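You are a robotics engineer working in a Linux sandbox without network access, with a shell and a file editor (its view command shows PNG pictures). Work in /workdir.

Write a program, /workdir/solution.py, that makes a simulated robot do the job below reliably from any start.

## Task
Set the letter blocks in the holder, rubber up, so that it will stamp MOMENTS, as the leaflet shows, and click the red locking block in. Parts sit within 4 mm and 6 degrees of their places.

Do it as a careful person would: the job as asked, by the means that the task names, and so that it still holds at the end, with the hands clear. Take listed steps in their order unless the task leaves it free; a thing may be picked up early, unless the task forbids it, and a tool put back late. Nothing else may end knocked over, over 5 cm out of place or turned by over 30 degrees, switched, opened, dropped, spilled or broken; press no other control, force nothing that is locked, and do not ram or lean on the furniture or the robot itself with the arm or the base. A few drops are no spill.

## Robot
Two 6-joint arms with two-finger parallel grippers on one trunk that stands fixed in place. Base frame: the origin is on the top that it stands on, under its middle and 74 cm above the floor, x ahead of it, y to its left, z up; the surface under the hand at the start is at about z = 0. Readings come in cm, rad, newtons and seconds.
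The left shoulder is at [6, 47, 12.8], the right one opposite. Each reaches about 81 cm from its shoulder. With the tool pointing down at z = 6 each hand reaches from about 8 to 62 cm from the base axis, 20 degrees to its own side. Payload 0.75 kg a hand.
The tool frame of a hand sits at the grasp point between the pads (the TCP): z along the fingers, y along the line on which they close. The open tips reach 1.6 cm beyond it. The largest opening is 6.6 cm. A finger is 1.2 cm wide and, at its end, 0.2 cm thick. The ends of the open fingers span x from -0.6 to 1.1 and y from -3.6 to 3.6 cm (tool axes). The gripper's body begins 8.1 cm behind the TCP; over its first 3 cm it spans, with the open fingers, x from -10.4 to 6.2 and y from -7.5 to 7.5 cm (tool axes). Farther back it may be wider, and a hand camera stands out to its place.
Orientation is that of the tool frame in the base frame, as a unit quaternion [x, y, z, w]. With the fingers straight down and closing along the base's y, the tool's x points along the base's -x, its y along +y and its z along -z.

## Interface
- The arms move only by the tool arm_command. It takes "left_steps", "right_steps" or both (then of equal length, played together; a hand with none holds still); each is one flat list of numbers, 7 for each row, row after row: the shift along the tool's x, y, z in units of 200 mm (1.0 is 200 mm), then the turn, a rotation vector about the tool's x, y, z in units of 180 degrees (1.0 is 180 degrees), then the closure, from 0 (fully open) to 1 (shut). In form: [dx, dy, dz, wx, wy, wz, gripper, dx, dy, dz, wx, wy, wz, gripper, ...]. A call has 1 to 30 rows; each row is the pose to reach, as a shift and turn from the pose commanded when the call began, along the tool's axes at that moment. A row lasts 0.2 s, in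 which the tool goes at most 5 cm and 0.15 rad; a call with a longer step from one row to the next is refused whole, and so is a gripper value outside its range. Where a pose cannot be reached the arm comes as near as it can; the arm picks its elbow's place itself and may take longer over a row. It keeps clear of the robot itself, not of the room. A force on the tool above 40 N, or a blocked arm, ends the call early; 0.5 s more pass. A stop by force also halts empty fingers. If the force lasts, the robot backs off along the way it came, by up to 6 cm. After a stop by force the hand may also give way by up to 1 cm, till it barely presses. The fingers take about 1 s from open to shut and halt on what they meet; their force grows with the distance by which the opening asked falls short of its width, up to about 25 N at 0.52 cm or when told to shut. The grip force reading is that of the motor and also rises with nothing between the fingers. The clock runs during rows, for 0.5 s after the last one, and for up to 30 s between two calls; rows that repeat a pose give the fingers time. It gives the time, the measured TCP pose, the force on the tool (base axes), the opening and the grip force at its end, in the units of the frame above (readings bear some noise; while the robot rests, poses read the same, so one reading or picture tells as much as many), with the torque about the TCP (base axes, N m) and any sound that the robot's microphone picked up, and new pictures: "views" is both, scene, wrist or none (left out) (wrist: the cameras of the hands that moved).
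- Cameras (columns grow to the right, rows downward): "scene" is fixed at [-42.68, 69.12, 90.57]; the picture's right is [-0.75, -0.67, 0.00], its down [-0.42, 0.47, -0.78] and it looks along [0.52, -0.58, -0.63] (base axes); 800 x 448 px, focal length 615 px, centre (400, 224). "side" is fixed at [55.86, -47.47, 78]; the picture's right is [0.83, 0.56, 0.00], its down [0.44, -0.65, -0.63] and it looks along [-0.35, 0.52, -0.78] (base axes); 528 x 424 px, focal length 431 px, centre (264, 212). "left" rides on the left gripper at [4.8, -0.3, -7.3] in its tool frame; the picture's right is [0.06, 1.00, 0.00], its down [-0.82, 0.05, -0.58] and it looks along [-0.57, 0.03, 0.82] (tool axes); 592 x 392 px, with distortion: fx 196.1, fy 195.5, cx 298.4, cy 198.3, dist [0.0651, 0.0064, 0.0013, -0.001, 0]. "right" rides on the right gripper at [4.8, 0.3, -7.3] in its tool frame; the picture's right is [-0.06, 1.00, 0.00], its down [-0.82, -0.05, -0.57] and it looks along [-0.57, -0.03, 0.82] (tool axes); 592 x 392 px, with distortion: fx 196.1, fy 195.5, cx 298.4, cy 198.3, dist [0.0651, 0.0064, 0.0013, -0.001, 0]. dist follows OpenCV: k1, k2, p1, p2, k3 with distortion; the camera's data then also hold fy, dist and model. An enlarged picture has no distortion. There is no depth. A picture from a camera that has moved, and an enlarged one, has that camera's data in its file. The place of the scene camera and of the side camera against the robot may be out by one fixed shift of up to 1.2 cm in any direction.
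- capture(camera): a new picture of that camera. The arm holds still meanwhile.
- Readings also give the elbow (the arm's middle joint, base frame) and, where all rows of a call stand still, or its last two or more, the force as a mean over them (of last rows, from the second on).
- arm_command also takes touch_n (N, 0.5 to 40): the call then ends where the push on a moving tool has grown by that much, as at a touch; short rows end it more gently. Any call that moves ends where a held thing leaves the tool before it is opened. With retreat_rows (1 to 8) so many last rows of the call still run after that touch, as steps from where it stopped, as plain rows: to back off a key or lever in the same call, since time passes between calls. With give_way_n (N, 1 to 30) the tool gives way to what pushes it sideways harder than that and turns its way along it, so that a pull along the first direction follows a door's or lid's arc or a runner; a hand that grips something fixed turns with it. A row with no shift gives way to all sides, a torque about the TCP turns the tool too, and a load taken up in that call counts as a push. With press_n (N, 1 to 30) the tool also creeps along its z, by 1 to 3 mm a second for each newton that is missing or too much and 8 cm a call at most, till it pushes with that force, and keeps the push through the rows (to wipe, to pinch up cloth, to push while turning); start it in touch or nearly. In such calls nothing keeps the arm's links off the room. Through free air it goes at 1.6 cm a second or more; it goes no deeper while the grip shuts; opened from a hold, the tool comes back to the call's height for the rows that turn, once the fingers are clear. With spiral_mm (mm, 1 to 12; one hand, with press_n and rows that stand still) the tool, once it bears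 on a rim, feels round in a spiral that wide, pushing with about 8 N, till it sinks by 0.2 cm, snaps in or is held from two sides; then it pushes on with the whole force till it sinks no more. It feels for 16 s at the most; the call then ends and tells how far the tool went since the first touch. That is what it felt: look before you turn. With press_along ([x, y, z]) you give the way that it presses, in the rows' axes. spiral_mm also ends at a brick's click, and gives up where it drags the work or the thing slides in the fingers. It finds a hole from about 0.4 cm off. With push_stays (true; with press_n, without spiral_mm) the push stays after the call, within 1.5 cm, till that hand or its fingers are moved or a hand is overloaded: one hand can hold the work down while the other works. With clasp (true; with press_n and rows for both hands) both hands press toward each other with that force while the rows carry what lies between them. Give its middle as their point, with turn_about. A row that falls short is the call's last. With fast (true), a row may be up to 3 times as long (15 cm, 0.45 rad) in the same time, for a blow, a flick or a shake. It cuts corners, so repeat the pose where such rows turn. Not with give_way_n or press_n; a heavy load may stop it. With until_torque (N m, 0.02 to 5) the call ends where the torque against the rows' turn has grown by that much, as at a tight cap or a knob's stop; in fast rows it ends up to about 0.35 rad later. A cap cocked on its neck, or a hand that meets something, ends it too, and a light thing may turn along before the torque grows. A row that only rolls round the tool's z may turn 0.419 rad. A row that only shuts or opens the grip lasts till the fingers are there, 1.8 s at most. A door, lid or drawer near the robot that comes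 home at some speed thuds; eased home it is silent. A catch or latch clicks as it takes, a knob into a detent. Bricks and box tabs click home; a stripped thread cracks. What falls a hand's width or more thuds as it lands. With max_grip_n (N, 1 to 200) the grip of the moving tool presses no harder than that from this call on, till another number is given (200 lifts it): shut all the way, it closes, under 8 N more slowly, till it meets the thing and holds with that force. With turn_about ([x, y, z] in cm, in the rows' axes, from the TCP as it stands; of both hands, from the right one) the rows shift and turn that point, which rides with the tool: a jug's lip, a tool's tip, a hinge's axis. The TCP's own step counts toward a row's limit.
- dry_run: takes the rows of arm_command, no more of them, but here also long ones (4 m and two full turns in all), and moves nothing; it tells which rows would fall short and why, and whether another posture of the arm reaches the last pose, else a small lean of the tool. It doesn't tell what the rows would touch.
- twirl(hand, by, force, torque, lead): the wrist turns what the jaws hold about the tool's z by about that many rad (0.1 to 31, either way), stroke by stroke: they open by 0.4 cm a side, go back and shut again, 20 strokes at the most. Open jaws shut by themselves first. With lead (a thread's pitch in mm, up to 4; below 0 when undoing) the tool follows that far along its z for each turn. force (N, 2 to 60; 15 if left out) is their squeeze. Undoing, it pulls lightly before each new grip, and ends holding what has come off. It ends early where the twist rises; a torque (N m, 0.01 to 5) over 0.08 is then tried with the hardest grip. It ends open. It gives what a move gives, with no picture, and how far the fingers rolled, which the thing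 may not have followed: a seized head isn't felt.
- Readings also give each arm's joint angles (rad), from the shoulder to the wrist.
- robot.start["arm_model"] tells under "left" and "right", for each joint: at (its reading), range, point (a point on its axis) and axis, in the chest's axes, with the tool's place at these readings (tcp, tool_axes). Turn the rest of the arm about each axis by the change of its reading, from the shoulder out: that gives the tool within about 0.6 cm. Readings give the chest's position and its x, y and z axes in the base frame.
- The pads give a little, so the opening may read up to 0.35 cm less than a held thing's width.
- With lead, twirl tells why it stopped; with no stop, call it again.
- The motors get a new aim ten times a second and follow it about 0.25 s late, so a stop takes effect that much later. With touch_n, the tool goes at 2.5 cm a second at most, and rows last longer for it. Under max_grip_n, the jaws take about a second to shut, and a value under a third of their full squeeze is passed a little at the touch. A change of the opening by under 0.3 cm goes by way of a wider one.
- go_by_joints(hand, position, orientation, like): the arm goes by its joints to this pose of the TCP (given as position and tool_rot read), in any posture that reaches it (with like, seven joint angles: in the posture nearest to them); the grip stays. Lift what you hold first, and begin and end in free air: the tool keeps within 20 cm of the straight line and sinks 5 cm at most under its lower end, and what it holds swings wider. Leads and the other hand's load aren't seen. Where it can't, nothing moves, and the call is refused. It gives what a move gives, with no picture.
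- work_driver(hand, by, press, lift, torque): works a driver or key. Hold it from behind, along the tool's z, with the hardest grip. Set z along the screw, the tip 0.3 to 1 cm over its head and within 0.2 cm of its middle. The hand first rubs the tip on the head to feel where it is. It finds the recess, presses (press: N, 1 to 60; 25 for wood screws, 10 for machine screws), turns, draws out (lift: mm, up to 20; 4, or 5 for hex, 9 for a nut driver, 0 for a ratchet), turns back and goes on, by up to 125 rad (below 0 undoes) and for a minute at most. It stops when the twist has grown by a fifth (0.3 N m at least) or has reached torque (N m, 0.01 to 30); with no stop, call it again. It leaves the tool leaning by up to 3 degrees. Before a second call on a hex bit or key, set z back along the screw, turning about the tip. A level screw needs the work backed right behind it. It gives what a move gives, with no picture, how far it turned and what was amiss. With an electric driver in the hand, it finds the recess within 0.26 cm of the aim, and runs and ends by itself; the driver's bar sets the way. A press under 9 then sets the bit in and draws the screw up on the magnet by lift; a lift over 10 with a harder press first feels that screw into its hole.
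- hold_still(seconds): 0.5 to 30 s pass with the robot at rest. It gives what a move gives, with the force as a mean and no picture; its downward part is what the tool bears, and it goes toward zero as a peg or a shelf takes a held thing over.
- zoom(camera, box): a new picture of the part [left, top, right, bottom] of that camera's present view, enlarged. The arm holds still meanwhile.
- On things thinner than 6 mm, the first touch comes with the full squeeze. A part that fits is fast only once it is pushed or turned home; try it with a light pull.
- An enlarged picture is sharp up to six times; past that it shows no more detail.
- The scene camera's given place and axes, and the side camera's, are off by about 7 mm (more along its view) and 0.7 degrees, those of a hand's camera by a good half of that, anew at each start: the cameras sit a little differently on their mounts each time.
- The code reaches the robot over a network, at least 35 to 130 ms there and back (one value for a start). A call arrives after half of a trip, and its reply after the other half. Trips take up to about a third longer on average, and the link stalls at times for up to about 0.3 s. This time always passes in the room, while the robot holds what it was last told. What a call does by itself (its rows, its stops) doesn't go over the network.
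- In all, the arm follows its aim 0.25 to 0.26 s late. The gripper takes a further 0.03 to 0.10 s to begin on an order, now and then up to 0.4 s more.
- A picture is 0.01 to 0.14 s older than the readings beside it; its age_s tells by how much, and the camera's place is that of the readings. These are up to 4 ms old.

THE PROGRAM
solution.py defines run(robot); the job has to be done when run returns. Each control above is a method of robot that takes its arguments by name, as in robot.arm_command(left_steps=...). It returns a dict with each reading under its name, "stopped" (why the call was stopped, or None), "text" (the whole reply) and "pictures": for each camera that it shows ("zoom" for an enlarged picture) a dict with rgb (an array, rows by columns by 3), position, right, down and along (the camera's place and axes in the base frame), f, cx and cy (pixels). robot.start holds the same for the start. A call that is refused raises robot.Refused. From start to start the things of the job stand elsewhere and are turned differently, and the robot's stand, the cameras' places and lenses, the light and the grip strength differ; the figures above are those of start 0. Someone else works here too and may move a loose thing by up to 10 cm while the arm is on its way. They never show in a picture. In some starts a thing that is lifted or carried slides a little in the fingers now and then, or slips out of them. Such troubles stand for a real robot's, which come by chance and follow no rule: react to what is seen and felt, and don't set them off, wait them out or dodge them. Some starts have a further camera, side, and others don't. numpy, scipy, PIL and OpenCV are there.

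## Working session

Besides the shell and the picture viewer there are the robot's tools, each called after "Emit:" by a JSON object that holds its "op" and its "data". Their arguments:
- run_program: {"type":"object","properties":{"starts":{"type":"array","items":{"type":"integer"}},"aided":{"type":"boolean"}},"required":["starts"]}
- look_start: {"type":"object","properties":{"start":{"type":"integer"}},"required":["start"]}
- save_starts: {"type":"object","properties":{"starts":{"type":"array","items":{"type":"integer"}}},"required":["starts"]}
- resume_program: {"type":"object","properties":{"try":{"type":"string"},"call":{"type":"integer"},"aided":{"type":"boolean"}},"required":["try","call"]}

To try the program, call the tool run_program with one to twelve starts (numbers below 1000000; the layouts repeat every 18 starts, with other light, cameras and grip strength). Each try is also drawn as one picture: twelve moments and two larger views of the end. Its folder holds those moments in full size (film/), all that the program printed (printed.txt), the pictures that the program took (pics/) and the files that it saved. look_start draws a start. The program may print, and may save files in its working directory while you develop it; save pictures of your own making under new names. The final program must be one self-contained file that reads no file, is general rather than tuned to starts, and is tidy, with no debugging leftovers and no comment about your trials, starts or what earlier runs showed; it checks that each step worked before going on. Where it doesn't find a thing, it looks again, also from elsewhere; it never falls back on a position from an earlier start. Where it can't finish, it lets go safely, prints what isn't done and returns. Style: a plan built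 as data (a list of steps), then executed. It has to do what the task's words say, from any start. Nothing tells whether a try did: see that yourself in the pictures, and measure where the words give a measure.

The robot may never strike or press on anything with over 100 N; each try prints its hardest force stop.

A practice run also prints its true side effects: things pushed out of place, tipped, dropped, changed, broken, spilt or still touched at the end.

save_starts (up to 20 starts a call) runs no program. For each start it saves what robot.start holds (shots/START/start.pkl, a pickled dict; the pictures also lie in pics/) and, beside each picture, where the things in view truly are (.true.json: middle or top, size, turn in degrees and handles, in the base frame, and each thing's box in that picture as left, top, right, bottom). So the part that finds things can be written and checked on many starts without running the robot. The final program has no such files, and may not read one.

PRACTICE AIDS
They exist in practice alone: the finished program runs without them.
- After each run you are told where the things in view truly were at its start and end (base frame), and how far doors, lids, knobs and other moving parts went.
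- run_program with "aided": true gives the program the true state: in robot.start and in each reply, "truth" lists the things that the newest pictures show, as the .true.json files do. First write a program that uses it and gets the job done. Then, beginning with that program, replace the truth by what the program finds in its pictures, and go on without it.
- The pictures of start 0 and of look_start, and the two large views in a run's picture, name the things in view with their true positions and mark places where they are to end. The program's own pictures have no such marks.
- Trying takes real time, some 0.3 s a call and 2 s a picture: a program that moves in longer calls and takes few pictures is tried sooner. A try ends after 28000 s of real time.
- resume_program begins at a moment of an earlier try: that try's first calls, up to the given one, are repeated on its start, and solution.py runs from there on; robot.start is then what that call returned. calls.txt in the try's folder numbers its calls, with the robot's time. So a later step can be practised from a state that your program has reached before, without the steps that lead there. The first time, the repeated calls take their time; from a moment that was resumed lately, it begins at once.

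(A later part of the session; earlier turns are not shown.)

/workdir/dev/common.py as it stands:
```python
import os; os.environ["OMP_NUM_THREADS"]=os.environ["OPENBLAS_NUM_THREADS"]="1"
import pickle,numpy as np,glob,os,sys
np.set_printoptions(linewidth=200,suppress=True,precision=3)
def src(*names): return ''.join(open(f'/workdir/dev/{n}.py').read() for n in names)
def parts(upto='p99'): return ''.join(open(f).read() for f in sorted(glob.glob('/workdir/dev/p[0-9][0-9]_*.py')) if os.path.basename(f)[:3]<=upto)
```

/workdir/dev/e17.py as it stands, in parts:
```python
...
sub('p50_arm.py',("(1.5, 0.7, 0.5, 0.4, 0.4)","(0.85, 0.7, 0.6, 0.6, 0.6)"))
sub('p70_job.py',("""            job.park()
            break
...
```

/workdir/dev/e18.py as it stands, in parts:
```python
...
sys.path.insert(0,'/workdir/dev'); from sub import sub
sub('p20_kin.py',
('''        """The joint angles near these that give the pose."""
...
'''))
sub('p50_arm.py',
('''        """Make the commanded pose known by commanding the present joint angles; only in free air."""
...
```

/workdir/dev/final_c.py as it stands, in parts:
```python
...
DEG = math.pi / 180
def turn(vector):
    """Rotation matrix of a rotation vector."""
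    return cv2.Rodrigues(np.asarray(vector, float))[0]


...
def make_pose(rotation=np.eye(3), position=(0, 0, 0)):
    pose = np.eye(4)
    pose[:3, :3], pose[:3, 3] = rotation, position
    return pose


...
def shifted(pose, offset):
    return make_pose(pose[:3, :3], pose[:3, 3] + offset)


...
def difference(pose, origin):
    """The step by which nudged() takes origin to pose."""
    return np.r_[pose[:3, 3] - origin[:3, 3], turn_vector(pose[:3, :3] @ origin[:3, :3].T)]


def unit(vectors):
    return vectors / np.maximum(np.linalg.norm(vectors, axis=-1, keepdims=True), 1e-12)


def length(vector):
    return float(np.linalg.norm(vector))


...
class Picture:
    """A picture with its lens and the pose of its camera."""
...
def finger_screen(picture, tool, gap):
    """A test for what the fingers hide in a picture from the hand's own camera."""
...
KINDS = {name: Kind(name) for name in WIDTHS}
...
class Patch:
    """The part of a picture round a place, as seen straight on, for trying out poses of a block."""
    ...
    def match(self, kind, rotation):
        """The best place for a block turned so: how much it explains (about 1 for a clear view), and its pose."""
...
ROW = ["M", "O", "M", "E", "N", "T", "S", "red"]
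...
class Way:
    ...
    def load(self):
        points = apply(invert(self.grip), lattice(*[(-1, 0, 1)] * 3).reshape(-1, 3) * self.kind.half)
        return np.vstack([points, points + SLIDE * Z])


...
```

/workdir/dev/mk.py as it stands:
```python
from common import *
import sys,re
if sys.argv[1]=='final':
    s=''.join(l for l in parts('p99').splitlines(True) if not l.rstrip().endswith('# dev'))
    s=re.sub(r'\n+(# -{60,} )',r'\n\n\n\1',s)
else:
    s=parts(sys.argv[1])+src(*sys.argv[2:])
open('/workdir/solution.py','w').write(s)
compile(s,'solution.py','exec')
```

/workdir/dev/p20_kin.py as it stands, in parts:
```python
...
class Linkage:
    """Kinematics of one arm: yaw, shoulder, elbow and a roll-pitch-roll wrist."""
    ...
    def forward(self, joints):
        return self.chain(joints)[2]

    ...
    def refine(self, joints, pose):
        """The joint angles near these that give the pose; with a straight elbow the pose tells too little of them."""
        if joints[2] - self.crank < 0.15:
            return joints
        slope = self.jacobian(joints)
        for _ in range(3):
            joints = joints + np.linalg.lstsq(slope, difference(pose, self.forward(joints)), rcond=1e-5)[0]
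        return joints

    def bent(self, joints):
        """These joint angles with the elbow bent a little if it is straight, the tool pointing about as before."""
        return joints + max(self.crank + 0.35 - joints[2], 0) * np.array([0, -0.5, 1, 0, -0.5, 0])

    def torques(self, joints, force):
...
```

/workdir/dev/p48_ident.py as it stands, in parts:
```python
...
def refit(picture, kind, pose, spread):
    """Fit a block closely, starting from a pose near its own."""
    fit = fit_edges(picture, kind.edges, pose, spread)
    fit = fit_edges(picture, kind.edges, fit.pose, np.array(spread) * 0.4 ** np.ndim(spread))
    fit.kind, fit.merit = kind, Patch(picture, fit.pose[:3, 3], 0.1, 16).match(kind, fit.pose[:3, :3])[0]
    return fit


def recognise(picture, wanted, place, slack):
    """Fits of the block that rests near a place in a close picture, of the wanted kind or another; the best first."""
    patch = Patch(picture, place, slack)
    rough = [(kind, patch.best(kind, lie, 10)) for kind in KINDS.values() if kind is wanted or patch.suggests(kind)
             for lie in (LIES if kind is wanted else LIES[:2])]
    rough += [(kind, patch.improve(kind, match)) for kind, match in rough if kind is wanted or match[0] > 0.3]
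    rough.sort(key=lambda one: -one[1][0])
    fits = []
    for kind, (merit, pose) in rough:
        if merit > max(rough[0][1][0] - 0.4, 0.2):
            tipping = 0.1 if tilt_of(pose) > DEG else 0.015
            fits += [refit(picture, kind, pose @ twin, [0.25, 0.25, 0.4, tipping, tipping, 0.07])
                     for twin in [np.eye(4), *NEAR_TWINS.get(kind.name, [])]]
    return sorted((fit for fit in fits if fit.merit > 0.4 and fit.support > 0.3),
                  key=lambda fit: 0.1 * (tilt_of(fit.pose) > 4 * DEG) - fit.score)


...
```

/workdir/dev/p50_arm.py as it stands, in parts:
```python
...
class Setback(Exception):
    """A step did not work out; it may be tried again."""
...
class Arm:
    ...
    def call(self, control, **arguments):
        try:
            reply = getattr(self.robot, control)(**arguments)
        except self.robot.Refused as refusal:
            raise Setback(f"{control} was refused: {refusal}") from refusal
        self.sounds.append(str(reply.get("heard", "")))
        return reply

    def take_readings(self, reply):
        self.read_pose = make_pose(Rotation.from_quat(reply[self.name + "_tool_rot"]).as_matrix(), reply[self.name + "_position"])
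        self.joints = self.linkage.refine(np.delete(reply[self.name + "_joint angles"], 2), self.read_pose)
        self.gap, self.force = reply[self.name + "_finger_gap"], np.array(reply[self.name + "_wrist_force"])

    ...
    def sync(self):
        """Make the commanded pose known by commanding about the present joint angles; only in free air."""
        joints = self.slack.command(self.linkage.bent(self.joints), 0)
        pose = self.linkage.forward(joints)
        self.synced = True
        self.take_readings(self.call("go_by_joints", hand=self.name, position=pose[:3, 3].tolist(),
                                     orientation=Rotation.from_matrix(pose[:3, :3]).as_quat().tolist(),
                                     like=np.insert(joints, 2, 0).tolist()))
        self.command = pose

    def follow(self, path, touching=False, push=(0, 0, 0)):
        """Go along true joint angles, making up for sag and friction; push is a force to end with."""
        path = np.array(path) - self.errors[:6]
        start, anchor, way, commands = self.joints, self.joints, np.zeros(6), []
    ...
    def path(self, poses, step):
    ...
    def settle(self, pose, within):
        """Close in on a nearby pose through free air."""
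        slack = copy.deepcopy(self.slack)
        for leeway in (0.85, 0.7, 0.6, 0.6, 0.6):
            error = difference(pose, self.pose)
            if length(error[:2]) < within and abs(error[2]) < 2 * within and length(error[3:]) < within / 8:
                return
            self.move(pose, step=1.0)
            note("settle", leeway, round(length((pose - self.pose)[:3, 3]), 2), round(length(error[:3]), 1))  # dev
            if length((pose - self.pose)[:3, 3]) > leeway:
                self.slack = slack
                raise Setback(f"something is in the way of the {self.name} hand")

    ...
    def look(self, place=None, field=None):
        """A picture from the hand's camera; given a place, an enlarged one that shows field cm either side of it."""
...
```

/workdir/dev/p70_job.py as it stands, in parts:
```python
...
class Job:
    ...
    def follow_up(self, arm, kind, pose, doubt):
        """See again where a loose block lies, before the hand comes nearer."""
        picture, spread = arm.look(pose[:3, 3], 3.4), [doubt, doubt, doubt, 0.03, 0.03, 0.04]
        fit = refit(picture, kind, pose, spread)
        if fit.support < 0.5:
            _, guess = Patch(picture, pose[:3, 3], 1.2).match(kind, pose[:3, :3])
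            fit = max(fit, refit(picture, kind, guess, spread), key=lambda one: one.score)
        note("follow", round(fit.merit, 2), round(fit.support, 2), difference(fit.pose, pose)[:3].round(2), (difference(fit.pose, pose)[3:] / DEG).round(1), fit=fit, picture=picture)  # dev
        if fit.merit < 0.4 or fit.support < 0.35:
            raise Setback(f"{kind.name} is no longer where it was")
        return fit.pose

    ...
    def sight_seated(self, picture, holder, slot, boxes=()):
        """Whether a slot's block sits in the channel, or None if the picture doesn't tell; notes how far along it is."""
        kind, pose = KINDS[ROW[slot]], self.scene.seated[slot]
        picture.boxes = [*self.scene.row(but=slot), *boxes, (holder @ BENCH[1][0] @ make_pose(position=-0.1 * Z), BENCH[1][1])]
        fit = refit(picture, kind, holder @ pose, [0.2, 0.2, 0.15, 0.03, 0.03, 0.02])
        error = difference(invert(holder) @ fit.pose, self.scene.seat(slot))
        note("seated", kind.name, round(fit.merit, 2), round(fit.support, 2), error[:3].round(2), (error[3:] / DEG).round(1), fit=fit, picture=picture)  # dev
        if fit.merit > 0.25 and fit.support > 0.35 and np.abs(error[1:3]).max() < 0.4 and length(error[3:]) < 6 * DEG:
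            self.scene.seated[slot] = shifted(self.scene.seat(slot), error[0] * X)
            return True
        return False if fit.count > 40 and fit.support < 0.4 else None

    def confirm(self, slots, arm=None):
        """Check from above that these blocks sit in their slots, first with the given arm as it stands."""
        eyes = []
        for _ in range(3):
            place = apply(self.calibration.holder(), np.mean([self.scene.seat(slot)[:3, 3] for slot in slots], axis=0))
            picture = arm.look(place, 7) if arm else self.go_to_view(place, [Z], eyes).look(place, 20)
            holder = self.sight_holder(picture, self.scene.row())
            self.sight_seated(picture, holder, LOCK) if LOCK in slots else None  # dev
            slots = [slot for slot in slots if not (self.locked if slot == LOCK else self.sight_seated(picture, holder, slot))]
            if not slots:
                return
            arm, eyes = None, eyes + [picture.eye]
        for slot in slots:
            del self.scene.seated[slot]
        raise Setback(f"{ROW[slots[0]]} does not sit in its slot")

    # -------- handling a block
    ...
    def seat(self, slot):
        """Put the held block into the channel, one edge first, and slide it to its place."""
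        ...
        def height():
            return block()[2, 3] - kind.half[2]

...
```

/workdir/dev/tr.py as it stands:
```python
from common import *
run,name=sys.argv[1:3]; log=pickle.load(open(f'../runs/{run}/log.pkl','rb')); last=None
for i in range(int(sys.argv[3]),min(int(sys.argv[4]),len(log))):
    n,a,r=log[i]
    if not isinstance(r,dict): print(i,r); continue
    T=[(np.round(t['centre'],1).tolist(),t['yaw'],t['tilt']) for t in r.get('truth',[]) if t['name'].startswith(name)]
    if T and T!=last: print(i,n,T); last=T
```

```bash
cd /workdir/dev; cat > e19.py <<'E'
import sys
sys.path.insert(0,'/workdir/dev'); from sub import sub
sub('p20_kin.py',
('''        """The joint angles near these that give the pose; with a straight elbow the pose tells too little of them."""
        if joints[2] - self.crank < 0.15:
''','''        """The joint angles near these that give the pose; with a straight elbow the pose tells too little of them."""
        if self.flexion(joints) < 0.15:
'''),
('''    def bent(self, joints):
        """These joint angles with the elbow bent a little if it is straight, the tool pointing about as before."""
        return joints + max(self.crank + 0.35 - joints[2], 0) * np.array([0, -0.5, 1, 0, -0.5, 0])
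''','''    def flexion(self, joints):
        return joints[2] - self.crank

    def bent(self, joints):
        """These joint angles or, if the elbow is nearly straight, ones that draw the tool back at about its height."""
        more = 0.9 - self.flexion(joints)
        return joints + more * (more > 0.5) * np.array([0, -0.55, 1, 0, -0.45, 0])
'''))
sub('p50_arm.py',
('''        self.synced = True
        self.take_readings(self.call("go_by_joints", hand=self.name, position=pose[:3, 3].tolist(),
                                     orientation=Rotation.from_matrix(pose[:3, :3]).as_quat().tolist(),
                                     like=np.insert(joints, 2, 0).tolist()))
        self.command = pose
''','''        self.synced = True
        self.take_readings(self.call("go_by_joints", hand=self.name, position=pose[:3, 3].tolist(),
                                     orientation=Rotation.from_matrix(pose[:3, :3]).as_quat().tolist(),
                                     like=np.insert(joints, 2, 0).tolist()))
        self.command = pose
        if self.linkage.flexion(self.joints) < 0.2:
            self.synced = False
            raise Setback(f"the {self.name} elbow does not bend")
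'''),
('''        for leeway in (0.85, 0.7, 0.6, 0.6, 0.6):
''','''        for leeway in (1.5, 0.7, 0.6, 0.6, 0.6):
'''),
('''            note("settle", leeway, round(length((pose - self.pose)[:3, 3]), 2), round(length(error[:3]), 1))  # dev
            if length((pose - self.pose)[:3, 3]) > leeway:
''','''            shortfall = min((pose - self.pose)[:3, 3] @ unit(error[:3]), length(error[:3]))
            note("settle", leeway, round(length((pose - self.pose)[:3, 3]), 2), round(length(error[:3]), 1), round(shortfall, 2))  # dev
            if shortfall > leeway:
'''))
sub('p70_job.py',
('''        picture, spread = arm.look(pose[:3, 3], 3.4), [doubt, doubt, doubt, 0.03, 0.03, 0.04]
        fit = refit(picture, kind, pose, spread)
        if fit.support < 0.5:
            _, guess = Patch(picture, pose[:3, 3], 1.2).match(kind, pose[:3, :3])
            fit = max(fit, refit(picture, kind, guess, spread), key=lambda one: one.score)
''','''        picture = arm.look(pose[:3, 3], 3.4)
        fit = refind(picture, kind, pose, [doubt, doubt, doubt, 0.03, 0.03, 0.04])
'''),
('''        fit = refit(picture, kind, holder @ pose, [0.2, 0.2, 0.15, 0.03, 0.03, 0.02])
''','''        fit = refind(picture, kind, holder @ pose, [0.2, 0.2, 0.15, 0.03, 0.03, 0.02])
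'''),
('''        for slot in slots:
            del self.scene.seated[slot]
        raise Setback(f"{ROW[slots[0]]} does not sit in its slot")
''','''        if not self.locked:  # nothing is taken out of a locked row
            for slot in slots:
                del self.scene.seated[slot]
        raise Setback(f"{ROW[slots[0]]} is not seen in its slot")
'''))
sub('p48_ident.py',
('''def recognise(picture''','''def refind(picture, kind, pose, spread):
    """Fit a block that lies as it did, though it may have been pushed along by a cm or so."""
    fit = refit(picture, kind, pose, spread)
    if fit.support < 0.5 or fit.merit < 0.3:
        _, guess = Patch(picture, pose[:3, 3], 1.2).match(kind, pose[:3, :3])
        fit = max(fit, refit(picture, kind, guess, spread), key=lambda one: one.score)
    return fit


def recognise(picture'''))
E
python e19.py
cat > t_refind.py <<'E'
from common import *
exec(parts('p99'))
import re
def note(*a,**k): pass
# replay the 'seated' fits of recorded runs with the wider search
for run in sys.argv[1:]:
    log=pickle.load(open(f'../runs/{run}/log.pkl','rb')); N=pickle.load(open(f'../runs/{run}/notes.pkl','rb'))
    for text,i,pts,pose,info in N:
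        m=re.match(r'\[(\d+)\] seated (\w+) (\S+) (\S+) \[(.*?)\] \[(.*?)\]',text)
        if not m or m[2]=='red' or (float(m[3])>0.3 and float(m[4])>0.5): continue
        data=next(iter(log[i][2]['pictures'].values()))
        p=Picture(data,info[1]); p.pose,p.tool,p.gap,p.boxes=info[2:]; p.fingers=finger_screen(p,p.tool,p.gap)
        err=np.array(m[5].split(),float)
        R=turn(-90*DEG*Z); R=turn(round(np.arctan2(pose[1,0],pose[0,0])/(np.pi/2))*np.pi/2*Z)
        start=make_pose(R,pose[:3,3]-R@np.r_[0,err[1:]])
        f=refind(p,KINDS[m[2]],start,[0.2,0.2,0.15,0.03,0.03,0.02])
        e=err*[1,0,0]+R.T@(f.pose[:3,3]-start[:3,3])
        print(run,text[:60],'->',round(f.merit,2),round(f.support,2),e.round(2))
E
timeout 500 python t_refind.py 038_start1031 038_start1029 033_start9 033_start2 024_start14 024_start9 022_start6 022_start12
```

```text
038_start1031 [322] seated S -0.32 0.37 [-0.35 -0.43 -0.01] [1.  0.1 0.3] -> 0.66 0.87 [ 0.34 -0.08  0.01]
038_start1031 [324] seated S -0.28 0.34 [-0.47 -0.22 -0.06] [1.  0.1 0.4] -> 1.16 0.94 [ 0.18 -0.03  0.05]
038_start1029 [305] seated S 0.24 0.76 [0.09 0.01 0.15] [-1.4 -1.9 -0.1] -> 0.21 0.89 [0.13 0.03 0.05]
033_start9 [72] seated M -0.74 0.14 [0.01 0.64 0.11] [-0.7 -0.3 -0.2] -> -0.64 0.42 [-1.52  0.7  -0.28]
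033_start9 [106] seated M -1.01 0.09 [-0.56  0.01  0.33] [-1.2 -1.  -0. -> -0.94 0.12 [-1.02  0.    0.29]
033_start9 [108] seated M -1.01 0.17 [ 0.   -0.04  0.01] [-0.  -0.1 -0. -> -0.99 0.17 [ 0.01 -0.01 -0.04]
033_start9 [110] seated M -1.19 0.22 [ 0.09 -0.47  0.15] [ 2.1 -0.1  0. -> -0.86 0.2 [ 0.61  0.9  -0.27]
033_start9 [309] seated M -0.14 0.45 [-0.59 -0.09  0.26] [-4.8 -2.  -0. -> 0.91 0.74 [-2.26 -0.02  0.01]
033_start9 [311] seated M -0.57 0.39 [ 0.01 -0.08  0.16] [ 0.5  0.3 -1. -> 1.67 0.88 [-2.1  -0.03  0.02]
033_start9 [313] seated M -0.21 0.34 [0.05 0.16 0.13] [ 1.9  3.6 -0.9] -> -0.19 0.34 [0.03 0.15 0.14]
033_start9 [543] seated T -0.63 0.27 [ 0.25  0.59 -0.14] [ 1.  -1.3 -0. -> -0.51 0.27 [-0.03  0.94  0.23]
033_start9 [545] seated T -0.59 0.17 [ 0.06  0.15 -0.  ] [ 0.4 -0.  -0. -> -0.52 0.42 [1.16 0.09 0.06]
033_start9 [548] seated T -0.46 0.32 [0.42 0.69 0.02] [-5.2  1.3  0.1] -> -0.03 0.4 [-0.47  0.77  0.06]
033_start9 [676] seated S -0.32 0.36 [0.22 0.09 0.15] [ 1.  -0.2 -1.1] -> 0.72 0.89 [-1.53  0.    0.07]
033_start9 [678] seated S -0.3 0.28 [0.05 0.1  0.08] [0.8 0.3 0.5] -> -0.26 0.24 [ 0.06 -0.5   0.06]
033_start9 [680] seated S -0.32 0.4 [0.27 0.07 0.19] [-2.3 -0.7  1.4] -> 0.9 0.9 [-1.57 -0.    0.12]
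033_start2 [89] seated M -0.93 0.09 [-0.42 -0.15  0.26] [ 1.8 -0.4  0.5 -> -0.87 0.08 [-0.66 -0.1   0.03]
033_start2 [91] seated M -1.08 0.18 [-0.06 -0.05 -0.01] [ 0.1  0.1 -0.1 -> -0.94 0.1 [-0.01 -1.76 -0.  ]
033_start2 [93] seated M -1.33 0.18 [ 0.02 -0.53  0.2 ] [ 1.9 -0.4  0.  -> -0.95 0.21 [ 0.43  0.95 -0.19]
033_start2 [480] seated M -0.14 0.37 [-0.05  0.01  0.17] [-0.5  4.7  1. -> -0.14 0.37 [0.03 0.01 0.22]
033_start2 [482] seated M -0.7 0.29 [-0.09 -0.15  0.33] [ 0.6  0.1 -1.6 -> -0.42 0.3 [-1.47 -0.06  0.07]
033_start2 [484] seated M -0.41 0.27 [-0.15  0.01 -0.  ] [1.3 0.3 0.2] -> -0.43 0.24 [-0.14  0.05  0.07]
033_start2 [739] seated T -1.03 0.37 [0.63 0.57 0.15] [-1.2  1.4 -0.2] -> -0.78 0.25 [-0.91  0.83  0.19]
033_start2 [741] seated T -0.49 0.35 [ 0.74 -0.01  0.03] [ 0.6  2.6 -0. -> -0.48 0.38 [ 0.78 -0.01 -0.01]
033_start2 [744] seated T 0.24 0.35 [-0.09  0.09  0.18] [-0.1  1.6  0.2 -> 0.27 0.35 [-0.4   0.09  0.1 ]
033_start2 [879] seated S -0.36 0.31 [ 0.1  -0.04  0.13] [ 0.5 -1.4  0. -> -0.34 0.32 [ 0.04 -0.02  0.19]
033_start2 [881] seated S -0.36 0.22 [-0.38  0.04  0.05] [ 0.4 -0.1  0. -> -0.27 0.2 [-0.34 -0.53  0.15]
033_start2 [883] seated S -0.56 0.29 [0.12 0.02 0.17] [ 1.4 -1.1 -0.5] -> 1.13 0.84 [-1.95 -0.01  0.17]
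024_start14 [131] seated M -0.33 0.96 [ 0.02 -0.02 -0.01] [-0.5 -0.  -0. -> -0.33 0.96 [-0.01 -0.02  0.  ]
024_start9 [98] seated O 0.19 0.77 [-0.01  0.06  0.05] [-0.1 -2.7 -0. ] -> 0.19 0.77 [-0.01  0.06  0.05]
022_start6 [127] seated O -0.14 0.66 [-0.08 -0.11  0.03] [-3.3  1.   0. -> -0.15 0.67 [-0.21 -0.11  0.1 ]
022_start12 [158] seated E 0.03 0.62 [-0.3   0.05  0.03] [-0.1 -1.3  0.4 -> 0.03 0.64 [-0.32  0.05  0.04]
```

```bash
cd /workdir/dev; cat > e20.py <<'E'
import sys
sys.path.insert(0,'/workdir/dev'); from sub import sub
sub('p70_job.py',
('''        if fit.merit > 0.25 and fit.support > 0.35 and np.abs(error[1:3]).max() < 0.4 and length(error[3:]) < 6 * DEG:
            self.scene.seated[slot] = shifted(self.scene.seat(slot), error[0] * X)
            return True
        return False if fit.count > 40 and fit.support < 0.4 else None
''','''        seen = fit.merit > 0.25 and fit.support > 0.35
        if seen and np.all(np.abs(error[:3]) < (0.9, 0.4, 0.4)) and length(error[3:]) < 6 * DEG:
            self.scene.seated[slot] = shifted(self.scene.seat(slot), error[0] * X)
            return True
        return False if fit.count > 40 and (fit.support < 0.4 or seen and abs(error[0]) > 0.9) else None
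'''))
E
python e20.py; python mk.py p99 rec; cat > t_bent.py <<'E'
from common import *
exec(parts('p99'))
for n in (1029,2032,2007,2026):
    s=pickle.load(open(f'../shots/{n}/start.pkl','rb'))
    for name in ('left','right'):
        L=Linkage(s['arm_model'][name],np.array(s['chest position']))
        j=np.delete(s[name+'_joint angles'],2)
        print(n,name,round(L.flexion(j),2),difference(L.forward(L.bent(j)),L.forward(j)))
E
python t_bent.py
```

```text
1029 left 1.22 [0. 0. 0. 0. 0. 0.]
1029 right -0.0 [-3.68  -5.558 -0.373  0.    -0.    -0.   ]
2032 left 0.08 [-2.805  5.856 -0.727 -0.    -0.     0.   ]
2032 right 1.51 [0. 0. 0. 0. 0. 0.]
2007 left 1.25 [0. 0. 0. 0. 0. 0.]
2007 right 0.32 [-3.065 -4.54  -1.033  0.    -0.     0.   ]
2026 left 1.25 [0. 0. 0. 0. 0. 0.]
2026 right 0.41 [0. 0. 0. 0. 0. 0.]
```

Emit:
{"op": "run_program", "data": {"starts": [1029,2007,1036,1031], "aided": true}}

```text
start 1029: the program ran to its end; ended at 18 s after 15 calls; force stops 0; side effects: none; picture: runs/039_start1029/film.png
truly, at the start (base frame, cm): pink letter block middle [18.2, -6.3, 2.0], turned -47.0 degrees; yellow letter block middle [10.7, 27.8, 1.4], turned -21.0 degrees; pink letter block middle [28.9, 27.6, 1.7], turned -44.0 degrees; green letter block middle [42.7, -21.0, 2.0], turned 61.0 degrees; blue letter block middle [15.1, 6.2, 1.7], turned -91.0 degrees; orange letter block middle [27.9, 9.9, 2.0], turned -106.0 degrees; white letter block middle [41.7, 11.9, 2.0], turned 167.0 degrees; red locking block middle [41.2, -1.6, 1.9], turned 116.0 degrees; purple letter block middle [36.0, -2.5, 2.0], turned -95.0 degrees; blue project board middle [30.0, -6.0, 0.7], turned -90.0 degrees; letter stamp holder middle [25.5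, -6.0, 1.8], turned -90.0 degrees; title stamp leaflet middle [58.2, -5.2, 13.3], turned -89.0 degrees; grey letter block middle [30.0, -26.0, 2.0], turned -78.0 degrees; green twine spool middle [61.5, 49.0, 2.5], turned 90.0 degrees
truly, at the end (base frame, cm): pink letter block middle [18.2, -6.3, 2.0], turned -47.0 degrees; yellow letter block middle [10.7, 27.8, 1.4], turned -21.0 degrees; pink letter block middle [28.9, 27.6, 1.7], turned -44.0 degrees; green letter block middle [42.7, -21.0, 2.0], turned 61.0 degrees; blue letter block middle [15.1, 6.2, 1.7], turned -91.0 degrees; orange letter block middle [27.9, 9.9, 2.0], turned -106.0 degrees; white letter block middle [41.7, 11.9, 2.0], turned 167.0 degrees; red locking block middle [41.2, -1.6, 1.9], turned 116.0 degrees; purple letter block middle [36.0, -2.5, 2.0], turned -95.0 degrees; blue project board middle [30.0, -6.0, 0.7], turned -90.0 degrees; letter stamp holder middle [25.5, -6.0, 1.8], turned -90.0 degrees; title stamp leaflet middle [58.2, -5.2, 13.3], turned -89.0 degrees; grey letter block middle [30.0, -26.0, 2.0], turned -78.0 degrees; folded cream baby top middle [40.2, 68.6, 3.4], turned -89.0 degrees; folded blue baby top middle [40.4, 68.8, 1.4], turned -91.0 degrees; cream keepsake tray middle [40.2, 69.0, 1.3], turned -90.0 degrees
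[3] find the holder and the blocks: the right elbow does not bend
[4] find the holder and the blocks: the right elbow does not bend
[5] find the holder and the blocks: the right elbow does not bend
[6] find the holder and the blocks: the right elbow does not bend
[7] find the holder and the blocks: the right elbow does not bend
[8] find the holder and the blocks: the right elbow does not bend
[9] find the holder and the blocks: the right elbow does not bend
[10] find the holder and the blocks: the right elbow does not bend
[11] find the holder and the blocks: the right elbow does not bend
[12] find the holder and the blocks: the right elbow does not bend
[13] let go: the right elbow does not bend
[14] let go: the right elbow does not bend
[15] let go: the right elbow does not bend
[15] Not done: find the holder and the blocks; set M in slot 1; set O in slot 2; set M in slot 3; set E in slot 4; set N in slot 5; set T in slot 6; set S in slot 7; check the letters; click the red locking block in; check the whole row; take the hands clear
sounds:

start 2007: the program ran to its end; ended at 942 s after 454 calls; force stops 0; side effects: none; picture: runs/039_start2007/film.png
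truly, at the start (base frame, cm): pink letter block middle [24.6, -36.7, 1.4], turned -96.0 degrees; yellow letter block middle [14.5, 29.4, 2.0], turned 8.0 degrees; pink letter block middle [26.8, 9.1, 2.0], turned 59.0 degrees; green letter block middle [39.7, -13.4, 1.8], turned 136.0 degrees; blue letter block middle [16.2, 37.4, 1.4], turned 140.0 degrees; orange letter block middle [36.0, -23.4, 2.0], turned 163.0 degrees; white letter block middle [28.6, 17.7, 2.0], turned 113.0 degrees; red locking block middle [17.7, 20.2, 1.9], turned -49.0 degrees; purple letter block middle [31.0, 2.5, 2.0], turned -95.0 degrees; title stamp leaflet middle [53.1, -4.8, 13.3], turned -89.0 degrees; blue project board middle [25.0, -1.0, 0.7], turned -90.0 degrees; letter stamp holder middle [20.5, -1.0, 1.8], turned -90.0 degrees; grey letter block middle [25.0, -21.0, 2.0], turned -78.0 degrees; green twine spool middle [56.5, 54.0, 2.5], turned 90.0 degrees
truly, at the end (base frame, cm): pink letter block middle [20.4, -9.7, 3.2], turned -90.0 degrees; yellow letter block middle [20.4, -6.8, 3.2], turned 90.0 degrees; pink letter block middle [20.4, -3.9, 3.2], turned -90.0 degrees; green letter block middle [20.4, -1.2, 3.2], turned -90.0 degrees; blue letter block middle [20.4, 1.2, 3.2], turned -89.0 degrees; orange letter block middle [20.4, 3.7, 3.2], turned -90.0 degrees; white letter block middle [20.4, 5.9, 3.2], turned -90.0 degrees; red locking block middle [20.4, 8.1, 3.1], turned 90.0 degrees; grey letter block middle [25.0, -21.0, 2.0], turned -78.0 degrees; folded cream baby top middle [35.3, 73.6, 3.4], turned -89.0 degrees; green twine spool middle [56.5, 54.0, 2.5], turned 90.0 degrees; folded blue baby top middle [35.4, 73.8, 1.4], turned -91.0 degrees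; cream keepsake tray middle [35.2, 74.0, 1.3], turned -90.0 degrees; pink twine spool middle [57.5, -55.0, 2.5], turned 90.0 degrees
[35] set M in slot 1: M is not held properly
[71] set M in slot 1: M is not held properly
[128] set M in slot 1: M is not held properly
[266] set E in slot 4: E is not held properly
[454] Done: the row stamps MOMENTS and is locked.
sounds: 442:snap

start 1036: the program ran to its end; ended at 575 s after 271 calls; force stops 0; side effects: none; picture: runs/039_start1036/film.png
truly, at the start (base frame, cm): pink letter block middle [20.2, -5.9, 1.8], turned 6.0 degrees; yellow letter block middle [36.6, 6.0, 2.0], turned -146.0 degrees; pink letter block middle [28.1, 24.0, 2.0], turned 12.0 degrees; green letter block middle [46.1, -24.8, 2.0], turned -94.0 degrees; blue letter block middle [22.9, 4.1, 2.0], turned -89.0 degrees; orange letter block middle [45.5, -7.2, 2.0], turned 26.0 degrees; white letter block middle [30.5, 14.2, 2.0], turned -170.0 degrees; red locking block middle [47.7, 4.3, 1.9], turned 93.0 degrees; letter stamp holder middle [30.5, -6.0, 1.8], turned -90.0 degrees; blue project board middle [35.0, -6.0, 0.7], turned -90.0 degrees; purple letter block middle [41.0, -2.5, 2.0], turned -95.0 degrees; grey letter block middle [35.0, -26.0, 2.0], turned -78.0 degrees; title stamp leaflet middle [62.9, -4.3, 13.3], turned -88.0 degrees; green twine spool middle [66.5, 49.0, 2.5], turned 90.0 degrees
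truly, at the end (base frame, cm): pink letter block middle [30.4, -14.6, 3.2], turned -90.0 degrees; yellow letter block middle [30.4, -11.7, 3.2], turned -90.0 degrees; pink letter block middle [30.4, -8.7, 3.2], turned -90.0 degrees; green letter block middle [30.3, -5.9, 3.2], turned -90.0 degrees; blue letter block middle [30.3, -3.5, 3.2], turned -90.0 degrees; orange letter block middle [30.3, -1.1, 3.2], turned -90.0 degrees; white letter block middle [30.4, 1.1, 3.2], turned -90.0 degrees; red locking block middle [30.4, 3.3, 3.1], turned 90.0 degrees; grey letter block middle [35.0, -26.0, 2.0], turned -78.0 degrees; folded cream baby top middle [45.2, 68.6, 3.4], turned -89.0 degrees; folded blue baby top middle [45.4, 68.8, 1.4], turned -91.0 degrees; cream keepsake tray middle [45.2, 69.0, 1.3], turned -90.0 degrees; letter stamp holder middle [30.4, -5.9, 1.8], turned -90.0 degrees; green twine spool middle [66.5, 49.0, 2.5], turned 90.0 degrees; blue project board middle [35.0, -6.0, 0.7], turned -90.0 degrees
[271] Done: the row stamps MOMENTS and is locked.
sounds: 257:snap

start 1031: the program ran to its end; ended at 1618 s after 754 calls; force stops 0; side effects: none; picture: runs/039_start1031/film.png
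truly, at the start (base frame, cm): pink letter block middle [6.6, 7.5, 2.0], turned -95.0 degrees; yellow letter block middle [8.8, -14.0, 2.0], turned -81.0 degrees; pink letter block middle [12.5, 29.6, 2.0], turned -34.0 degrees; blue letter block middle [8.7, -0.7, 2.0], turned 76.0 degrees; orange letter block middle [29.7, 20.5, 2.0], turned -78.0 degrees; white letter block middle [23.4, -29.8, 2.0], turned -86.0 degrees; red locking block middle [23.8, -6.5, 1.9], turned -158.0 degrees; title stamp leaflet middle [47.8, -0.9, 13.3], turned -88.0 degrees; grey letter block middle [20.0, -21.0, 2.0], turned -78.0 degrees; purple letter block middle [26.0, 2.5, 2.0], turned -95.0 degrees; blue project board middle [20.0, -1.0, 0.7], turned -90.0 degrees; letter stamp holder middle [15.5, -1.0, 1.8], turned -90.0 degrees; green twine spool middle [51.5, 54.0, 2.5], turned 90.0 degrees
truly, at the end (base frame, cm): pink letter block middle [15.4, -9.8, 3.2], turned -90.0 degrees; yellow letter block middle [15.4, -6.9, 3.2], turned 90.0 degrees; pink letter block middle [15.4, -4.0, 3.2], turned -90.0 degrees; green letter block middle [15.4, -1.1, 3.2], turned -90.0 degrees; blue letter block middle [15.4, 1.3, 3.2], turned -90.0 degrees; orange letter block middle [15.4, 3.8, 3.2], turned -90.0 degrees; white letter block middle [22.4, -27.7, 1.6], turned 89.0 degrees; red locking block middle [23.8, -6.5, 1.9], turned -158.0 degrees; grey letter block middle [20.0, -21.0, 2.0], turned -78.0 degrees; green twine spool middle [51.5, 54.0, 2.5], turned 90.0 degrees; pink twine spool middle [52.5, -55.0, 2.5], turned 90.0 degrees; folded cream baby top middle [30.3, 73.6, 3.4], turned -89.0 degrees; folded blue baby top middle [30.4, 73.8, 1.4], turned -91.0 degrees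; cream keepsake tray middle [30.2, 74.0, 1.3], turned -90.0 degrees
[229] set S in slot 7: the right arm was stopped: stopped in row 8 (right hand): the held thing left the tool; the commanded pose is now the measured one
[272] set S in slot 7: S is no longer where it was
[333] set S in slot 7: S is no longer where it was
[391] set S in slot 7: S is no longer where it was
[456] set S in slot 7: S is no longer where it was
[514] set S in slot 7: S is no longer where it was
[575] set S in slot 7: S is no longer where it was
[632] set S in slot 7: S is no longer where it was
[694] set S in slot 7: S is no longer where it was
[751] set S in slot 7: S is no longer where it was
[754] Not done: set S in slot 7; check the letters; click the red locking block in; check the whole row
sounds:
```

```bash
cd /workdir/dev; cat > t_y.py <<'E'
from common import *
log=pickle.load(open('../runs/039_start1029/log.pkl','rb'))
for i in range(0,7):
    n,a,r=log[i]
    print(i,n,{k:(np.round(v,2).tolist() if k in('position','like') else len(v)//7 if k.endswith('steps') else v) for k,v in a.items() if k!='orientation'})
    if isinstance(r,dict):
        print('   R',r['right_position'],r['right_joint angles'],r['right_wrist_force'],r.get('stopped'))
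print(log[3][2]['text'][:700]); print(log[0][2]['arm_model']['right']['range'])
E
python t_y.py; grep -v "holder\|seated\|settle" ../runs/039_start1031/notes.txt | awk -F'[][]' '$2>=215 && $2<=395' | cut -c1-210; python tr.py 039_start1031 white 215 400
```

```text
0 start {}
   R [35.32, -2.74, 20.61] [0.986, 0.901, 0.0, 0.194, 0.0, 2.086, 0.981] [-0.3, -0.2, -0.2] None
1 go_by_joints {'hand': 'left', 'position': [33.94, 24.34, 26.99], 'like': [0.68, 0.01, 0.0, 1.42, -0.0, 1.72, 0.68]}
   R [35.36, -2.69, 20.2] [0.986, 0.908, 0.0, 0.194, 0.0, 2.086, 0.981] [0.7, 1.2, -1.1] None
2 arm_command {'left_steps': 24}
   R [35.36, -2.7, 20.25] [0.986, 0.906, 0.0, 0.194, 0.0, 2.086, 0.981] [-0.6, 0.8, -0.2] None
3 go_by_joints {'hand': 'right', 'position': [31.61, -8.36, 20.63], 'like': [0.99, 0.39, 0.0, 1.1, 0.0, 1.68, 0.98]}
   R [34.67, -3.67, 21.82] [0.986, 0.962, 0.0, 0.019, 0.002, 2.211, 0.981] [0.2, -0.8, 1.1] None
4 go_by_joints {'hand': 'right', 'position': [30.9, -9.36, 22.28], 'like': [0.99, 0.36, 0.0, 1.1, 0.0, 1.73, 0.98]}
   R [34.67, -3.67, 21.8] [0.986, 0.962, 0.0, 0.021, 0.002, 2.211, 0.981] [0.1, 0.3, 1.2] None
5 go_by_joints {'hand': 'right', 'position': [30.9, -9.36, 22.23], 'like': [0.99, 0.36, 0.0, 1.1, 0.0, 1.73, 0.98]}
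   R [34.67, -3.68, 21.77] [0.986, 0.962, 0.0, 0.021, 0.002, 2.211, 0.981] [-0.3, -0.9, 1.7] None
6 go_by_joints {'hand': 'right', 'position': [30.9, -9.36, 22.23], 'like': [0.99, 0.36, 0.0, 1.1, 0.0, 1.73, 0.98]}
   R [34.67, -3.71, 21.74] [0.986, 0.962, 0.0, 0.021, 0.002, 2.211, 0.981] [-0.3, -1.3, 0.2] None
time_s: 8.2
left_position: [26.79, 43.94, 21.94]
left_tool_rot: [0.706, 0.708, -0.002, 0.0]
left_wrist_force: [0.2, -0.2, 1.2]
left_ft_torque: [-0.03, 0.07, -0.03]
left_finger_gap: 6.62
left_finger_force: 0.1
left_joint angles: [0.143, -0.492, 0.0, 2.068, 0.002, 1.569, -1.426]
left_elbow: [-2.6, 48.22, 42.44]
right_position: [34.67, -3.67, 21.82]
right_tool_rot: [-0.002, 1.0, -0.021, -0.014]
right_wrist_force: [0.2, -0.8, 1.1]
right_ft_torque: [0.13, -0.09, -0.05]
right_finger_gap: 6.61
right_finger_force: 0.1
right_joint angles: [0.986, 0.962, 0.0, 0.019, 0.002, 2.211, 0.981]
right_elbow: [21.7, -23.7, 24.98]
chest position: [0.02, -0.01, 12.8]
chest axes: [[1.0, 0.0, 0.0], [0.0, 1.0, 0.0],
[[-3.05433, 3.05433], [-1.81514, 1.22173], [0.0, 0.0], [0.03491, 3.10669], [-3.05433, 3.05433], [-1.8326, 2.19911], [-3.05433, 3.05433]]
[217] examine S right [ 23.9 -29.7   1.9] [(S, 1.33, 0.76, 1, [0, 0, 1]), (S, 1.33, 0.76, 1, [0, 0, 1]), (S, 1.28, 0.67, 1, [0, 0, 1])]
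[217] way S right 0.3 6 None
[219] follow 1.29 0.76 [ 0.11  0.05 -0.11] [ 1.1 -0.2 -0.1]
[224] follow 1.23 0.69 [ 0.04  0.01 -0.05] [-0.2 -0.1  0.1]
[226] follow 1.16 0.64 [ 0.04 -0.04  0.05] [ 0.3  0.  -0.5]
[227] took 2.9 [ 0.01 -0.1  -0.19]
[229] PRINT set S in slot 7: the right arm was stopped: stopped in row 8 (right hand): the held thing left the tool; the commanded pose is now the measured one
[255] survey [0.81 0.86 0.82 0.81 0.87 0.79 0.86 0.85 0.73 0.75] [15.77 -1.01 -1.57] A:1.64[26  3] R:0.58[ 20 -21] red:0.54[24 -7] R:0.54[ 23 -28] R:0.31[ 15 -42] R:0.27[ 17 -44]
[263] examine S right [ 22.8 -27.6   1.9] [(S, 0.99, 0.56, 2, [1, 0, 0]), (S, 0.99, 0.56, 2, [1, 0, 0]), (S, 0.97, 0.57, 3, [1, 0, 0])]
[265] examine S right [ 22.8 -27.7   2. ] [(S, 0.98, 0.68, 2, [-1, 0, 0]), (S, 0.98, 0.68, 2, [-1, 0, 0]), (S, 0.98, 0.68, 2, [-1, 0, 0])]
[265] way S right 2.4 36 [ 9.7 20. ]
[269] follow 0.62 0.65 [ 0.06 -0.59 -0.18] [ 1.5 -0.3 -0.6]
[272] follow 0.29 0.74 [-0.06  0.03 -0.16] [ 3.1 -0.  -0.3]
[272] PRINT set S in slot 7: S is no longer where it was
[317] survey [0.8  0.87 0.86 0.78 0.87 0.86 0.75 0.9  0.86 0.82 0.81 0.9  0.87 0.72 0.75 0.84 0.71 0.9  0.9  0.85] [15.81 -0.99 -1.57] A:1.49[26  3] R:0.71[ 20 -21] red:0.64[24 -7] R:0.54[ 23 -28]
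[325] examine S right [ 23.  -27.5   1.9] [(S, 0.98, 0.55, 2, [1, 0, 0]), (S, 0.97, 0.57, 3, [1, 0, 0]), (S, 0.97, 0.56, 3, [1, 0, 0])]
[327] examine S right [ 23.  -27.6   2.1] [(S, 1.05, 0.69, 2, [-1, 0, 0]), (S, 1.05, 0.69, 2, [-1, 0, 0]), (S, 1.05, 0.69, 2, [-1, 0, 0])]
[327] way S right 1.9 36 [24.7 17. ]
[331] follow 0.62 0.62 [ 0.05 -0.61 -0.23] [ 0.3 -0.4 -1.1]
[333] follow 0.29 0.78 [-0.06  0.05 -0.11] [ 2.7 -0.6  0.1]
[333] PRINT set S in slot 7: S is no longer where it was
[374] survey [0.8  0.89 0.87 0.81 0.88 0.76 0.84 0.92 0.92 0.85 0.91 0.86 0.69 0.76 0.79 0.88 0.94 0.95] [15.96 -1.03 -1.57] A:1.62[26  3] R:0.80[ 21 -21] red:0.56[24 -7] R:0.53[ 23 -28] R:0.29[  9 -37] R:0.29[
[382] examine S right [ 23.1 -27.7   1.9] [(S, 0.98, 0.57, 4, [1, 0, 0]), (S, 1.0, 0.55, 2, [1, 0, 0]), (S, 1.0, 0.55, 2, [1, 0, 0])]
[384] examine S right [ 22.8 -27.8   2.1] [(S, 1.03, 0.7, 2, [-1, 0, 0]), (S, 1.03, 0.69, 2, [-1, 0, 0]), (S, 1.03, 0.69, 2, [-1, 0, 0])]
[384] way S right 2.4 36 [ 9.7 20. ]
[388] follow 0.63 0.64 [ 0.05 -0.52 -0.12] [ 0.7 -0.6 -0.8]
[391] follow 0.29 0.78 [-0.07  0.06 -0.14] [2.  0.4 0. ]
[391] PRINT set S in slot 7: S is no longer where it was
215 arm_command [([23.4, -29.8, 2.0], -86.0, 0)]
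227 arm_command [([23.5, -29.8, 2.0], -86.0, 0)]
228 arm_command [([23.6, -30.4, 7.9], -86.0, 0)]
229 arm_command [([22.4, -27.7, 1.6], 89.0, 90)]
```

```bash
cd /workdir/dev; grep -v "holder\|seated" ../runs/039_start2007/notes.txt | awk -F'[][]' '($2>=20 && $2<=170) || ($2>250 && $2<270)' | cut -c1-190; python tr.py 039_start2007 pink 20 170 | cut -c1-130
```

```text
[25] survey [0.89 0.86 0.84 0.89 0.78 0.74 0.81 0.77 0.74 0.73] [20.19 -1.58 -1.57] A:1.69[31  2] O:1.46[14 29] M:1.40[26  9] N:1.33[16 37] M:1.29[ 24 -37] T:1.26[ 36 -24] S:1.06[28 17] E:0.
[27] examine M right [ 24.2 -37.3   1.4] [(M, 1.79, 0.65, 0, [0, 0, 1]), (M, 1.78, 0.65, 0, [0, 0, 1])]
[27] way M right 0.1 6 None
[30] follow 1.76 0.67 [ 0.17 -0.01  0.21] [ 0.7 -0.3  0.4]
[31] settle 1.5 0.16 4.9 0.14
[32] follow 1.78 0.64 [-0.24 -0.17  0.1 ] [-0.1  0.   0.1]
[33] settle 1.5 0.13 2.3 0.1
[34] follow 1.8 0.58 [-0.12 -0.03  0.11] [-0.1 -0.1  0. ]
[35] took 0.0 [ 0.17 -0.02  0.02]
[35] PRINT set M in slot 1: M is not held properly
[60] survey [0.83 0.85 0.9  0.86 0.87 0.74 0.82 0.78 0.76 0.73] [20.2  -1.58 -1.57] A:1.68[31  2] O:1.47[14 29] M:1.37[27  8] T:1.27[ 36 -24] M:1.26[ 24 -37] S:1.05[28 17] E:0.88[ 40 -14] N:
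[62] examine M right [ 24.3 -37.3   1.4] [(M, 1.78, 0.65, 0, [0, 0, 1]), (M, 1.77, 0.65, 0, [0, 0, 1])]
[62] way M right 0.1 6 None
[65] follow 1.76 0.66 [ 0.17 -0.02  0.25] [ 0.8 -0.3  0.3]
[66] settle 1.5 0.09 4.6 -0.03
[67] follow 1.75 0.65 [-0.23 -0.17  0.11] [-0.1 -0.  -0. ]
[68] settle 1.5 0.12 2.1 0.01
[69] follow 1.73 0.59 [-0.12 -0.04  0.1 ] [-0.1 -0.   0.1]
[70] settle 1.5 0.12 0.2 0.08
[71] took 0.01 [ 0.01 -0.01 -0.03]
[71] PRINT set M in slot 1: M is not held properly
[116] survey [0.82 0.85 0.9  0.86 0.88 0.83 0.8  0.82 0.84 0.83 0.72 0.82 0.78 0.74 0.73 0.82 0.75 0.74 0.74 0.77] [20.32 -1.51 -1.57] A:1.64[31  2] O:1.37[14 29] M:1.36[27  9] M:1.33[ 24 -3
[118] examine M right [ 24.3 -37.2   1.4] [(M, 1.84, 0.67, 0, [0, 0, 1]), (M, 1.84, 0.67, 0, [0, 0, 1])]
[118] way M right 0.1 6 None
[121] follow 1.79 0.66 [-0.45  0.46  0.21] [0.4 0.  0.5]
[122] settle 1.5 0.12 4.5 0.03
[123] follow 1.78 0.65 [-0.18 -0.15  0.14] [-0.1 -0.1  0.1]
[124] settle 1.5 0.17 2.2 0.13
[125] settle 0.7 0.1 0.2 -0.01
[126] follow 1.73 0.58 [-0.11 -0.04  0.06] [-0.2  0.1  0.1]
[127] settle 1.5 0.08 0.2 0.02
[128] took 0.0 [0.08 0.04 0.02]
[128] PRINT set M in slot 1: M is not held properly
[169] survey [0.82 0.86 0.9  0.86 0.86 0.86 0.88 0.85 0.79 0.72 0.81 0.79 0.75 0.72 0.78 0.77 0.85 0.73] [20.2  -1.54 -1.57] A:1.67[31  2] O:1.47[14 29] T:1.37[ 35 -24] M:1.36[27  8] N:1.23[
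[254] examine E right [ 39.8 -14.    1.4] [(E, 1.28, 0.72, 15, [0, 0, 1]), (E, 1.07, 0.47, 2, [0, 0, 1])]
[254] way E right 1.5 17 None
[256] follow 1.32 0.82 [0.52 0.46 0.18] [ 0.5 -0.1  0.3]
[257] settle 1.5 0.39 4.5 -0.34
[258] settle 0.7 0.23 0.4 0.11
[259] follow 1.29 0.82 [-0.1  -0.11  0.07] [-0.1  0.   0. ]
[260] settle 1.5 0.19 2.0 -0.13
[261] settle 0.7 0.09 0.2 -0.04
[262] follow 1.32 0.83 [-0.04 -0.02  0.  ] [ 0.5  0.4 -0.1]
[263] settle 1.5 0.17 0.2 0.12
[264] settle 0.7 0.17 0.2 0.1
[265] settle 0.6 0.1 0.2 0.09
[266] took 0.01 [0.07 0.05 0.08]
[266] PRINT set E in slot 4: E is not held properly
20 arm_command [([24.6, -36.7, 1.4], -96.0, 0), ([26.8, 9.1, 2.0], 59.0, 0)]
26 arm_command [([24.6, -36.7, 1.4], -96.0, 0), ([26.8, 9.1, 2.0], 59.0, 0), ([57.5, -55.0, 2.5], 90.0, 0)]
53 arm_command [([24.6, -36.7, 1.4], -96.0, 0), ([26.8, 9.1, 2.0], 59.0, 0)]
61 arm_command [([24.6, -36.7, 1.4], -96.0, 0), ([26.8, 9.1, 2.0], 59.0, 0), ([57.5, -55.0, 2.5], 90.0, 0)]
99 arm_command [([24.6, -36.7, 1.4], -96.0, 0), ([26.8, 9.1, 2.0], 59.0, 0)]
115 arm_command [([24.6, -36.7, 1.4], -96.0, 0), ([26.8, 9.1, 2.0], 59.0, 0), ([57.5, -55.0, 2.5], 90.0, 0)]
154 arm_command [([24.6, -36.7, 1.4], -96.0, 0), ([26.8, 9.1, 2.0], 59.0, 0)]
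168 arm_command [([24.6, -36.7, 1.4], -96.0, 0), ([26.8, 9.1, 2.0], 59.0, 0), ([57.5, -55.0, 2.5], 90.0, 0)]
```

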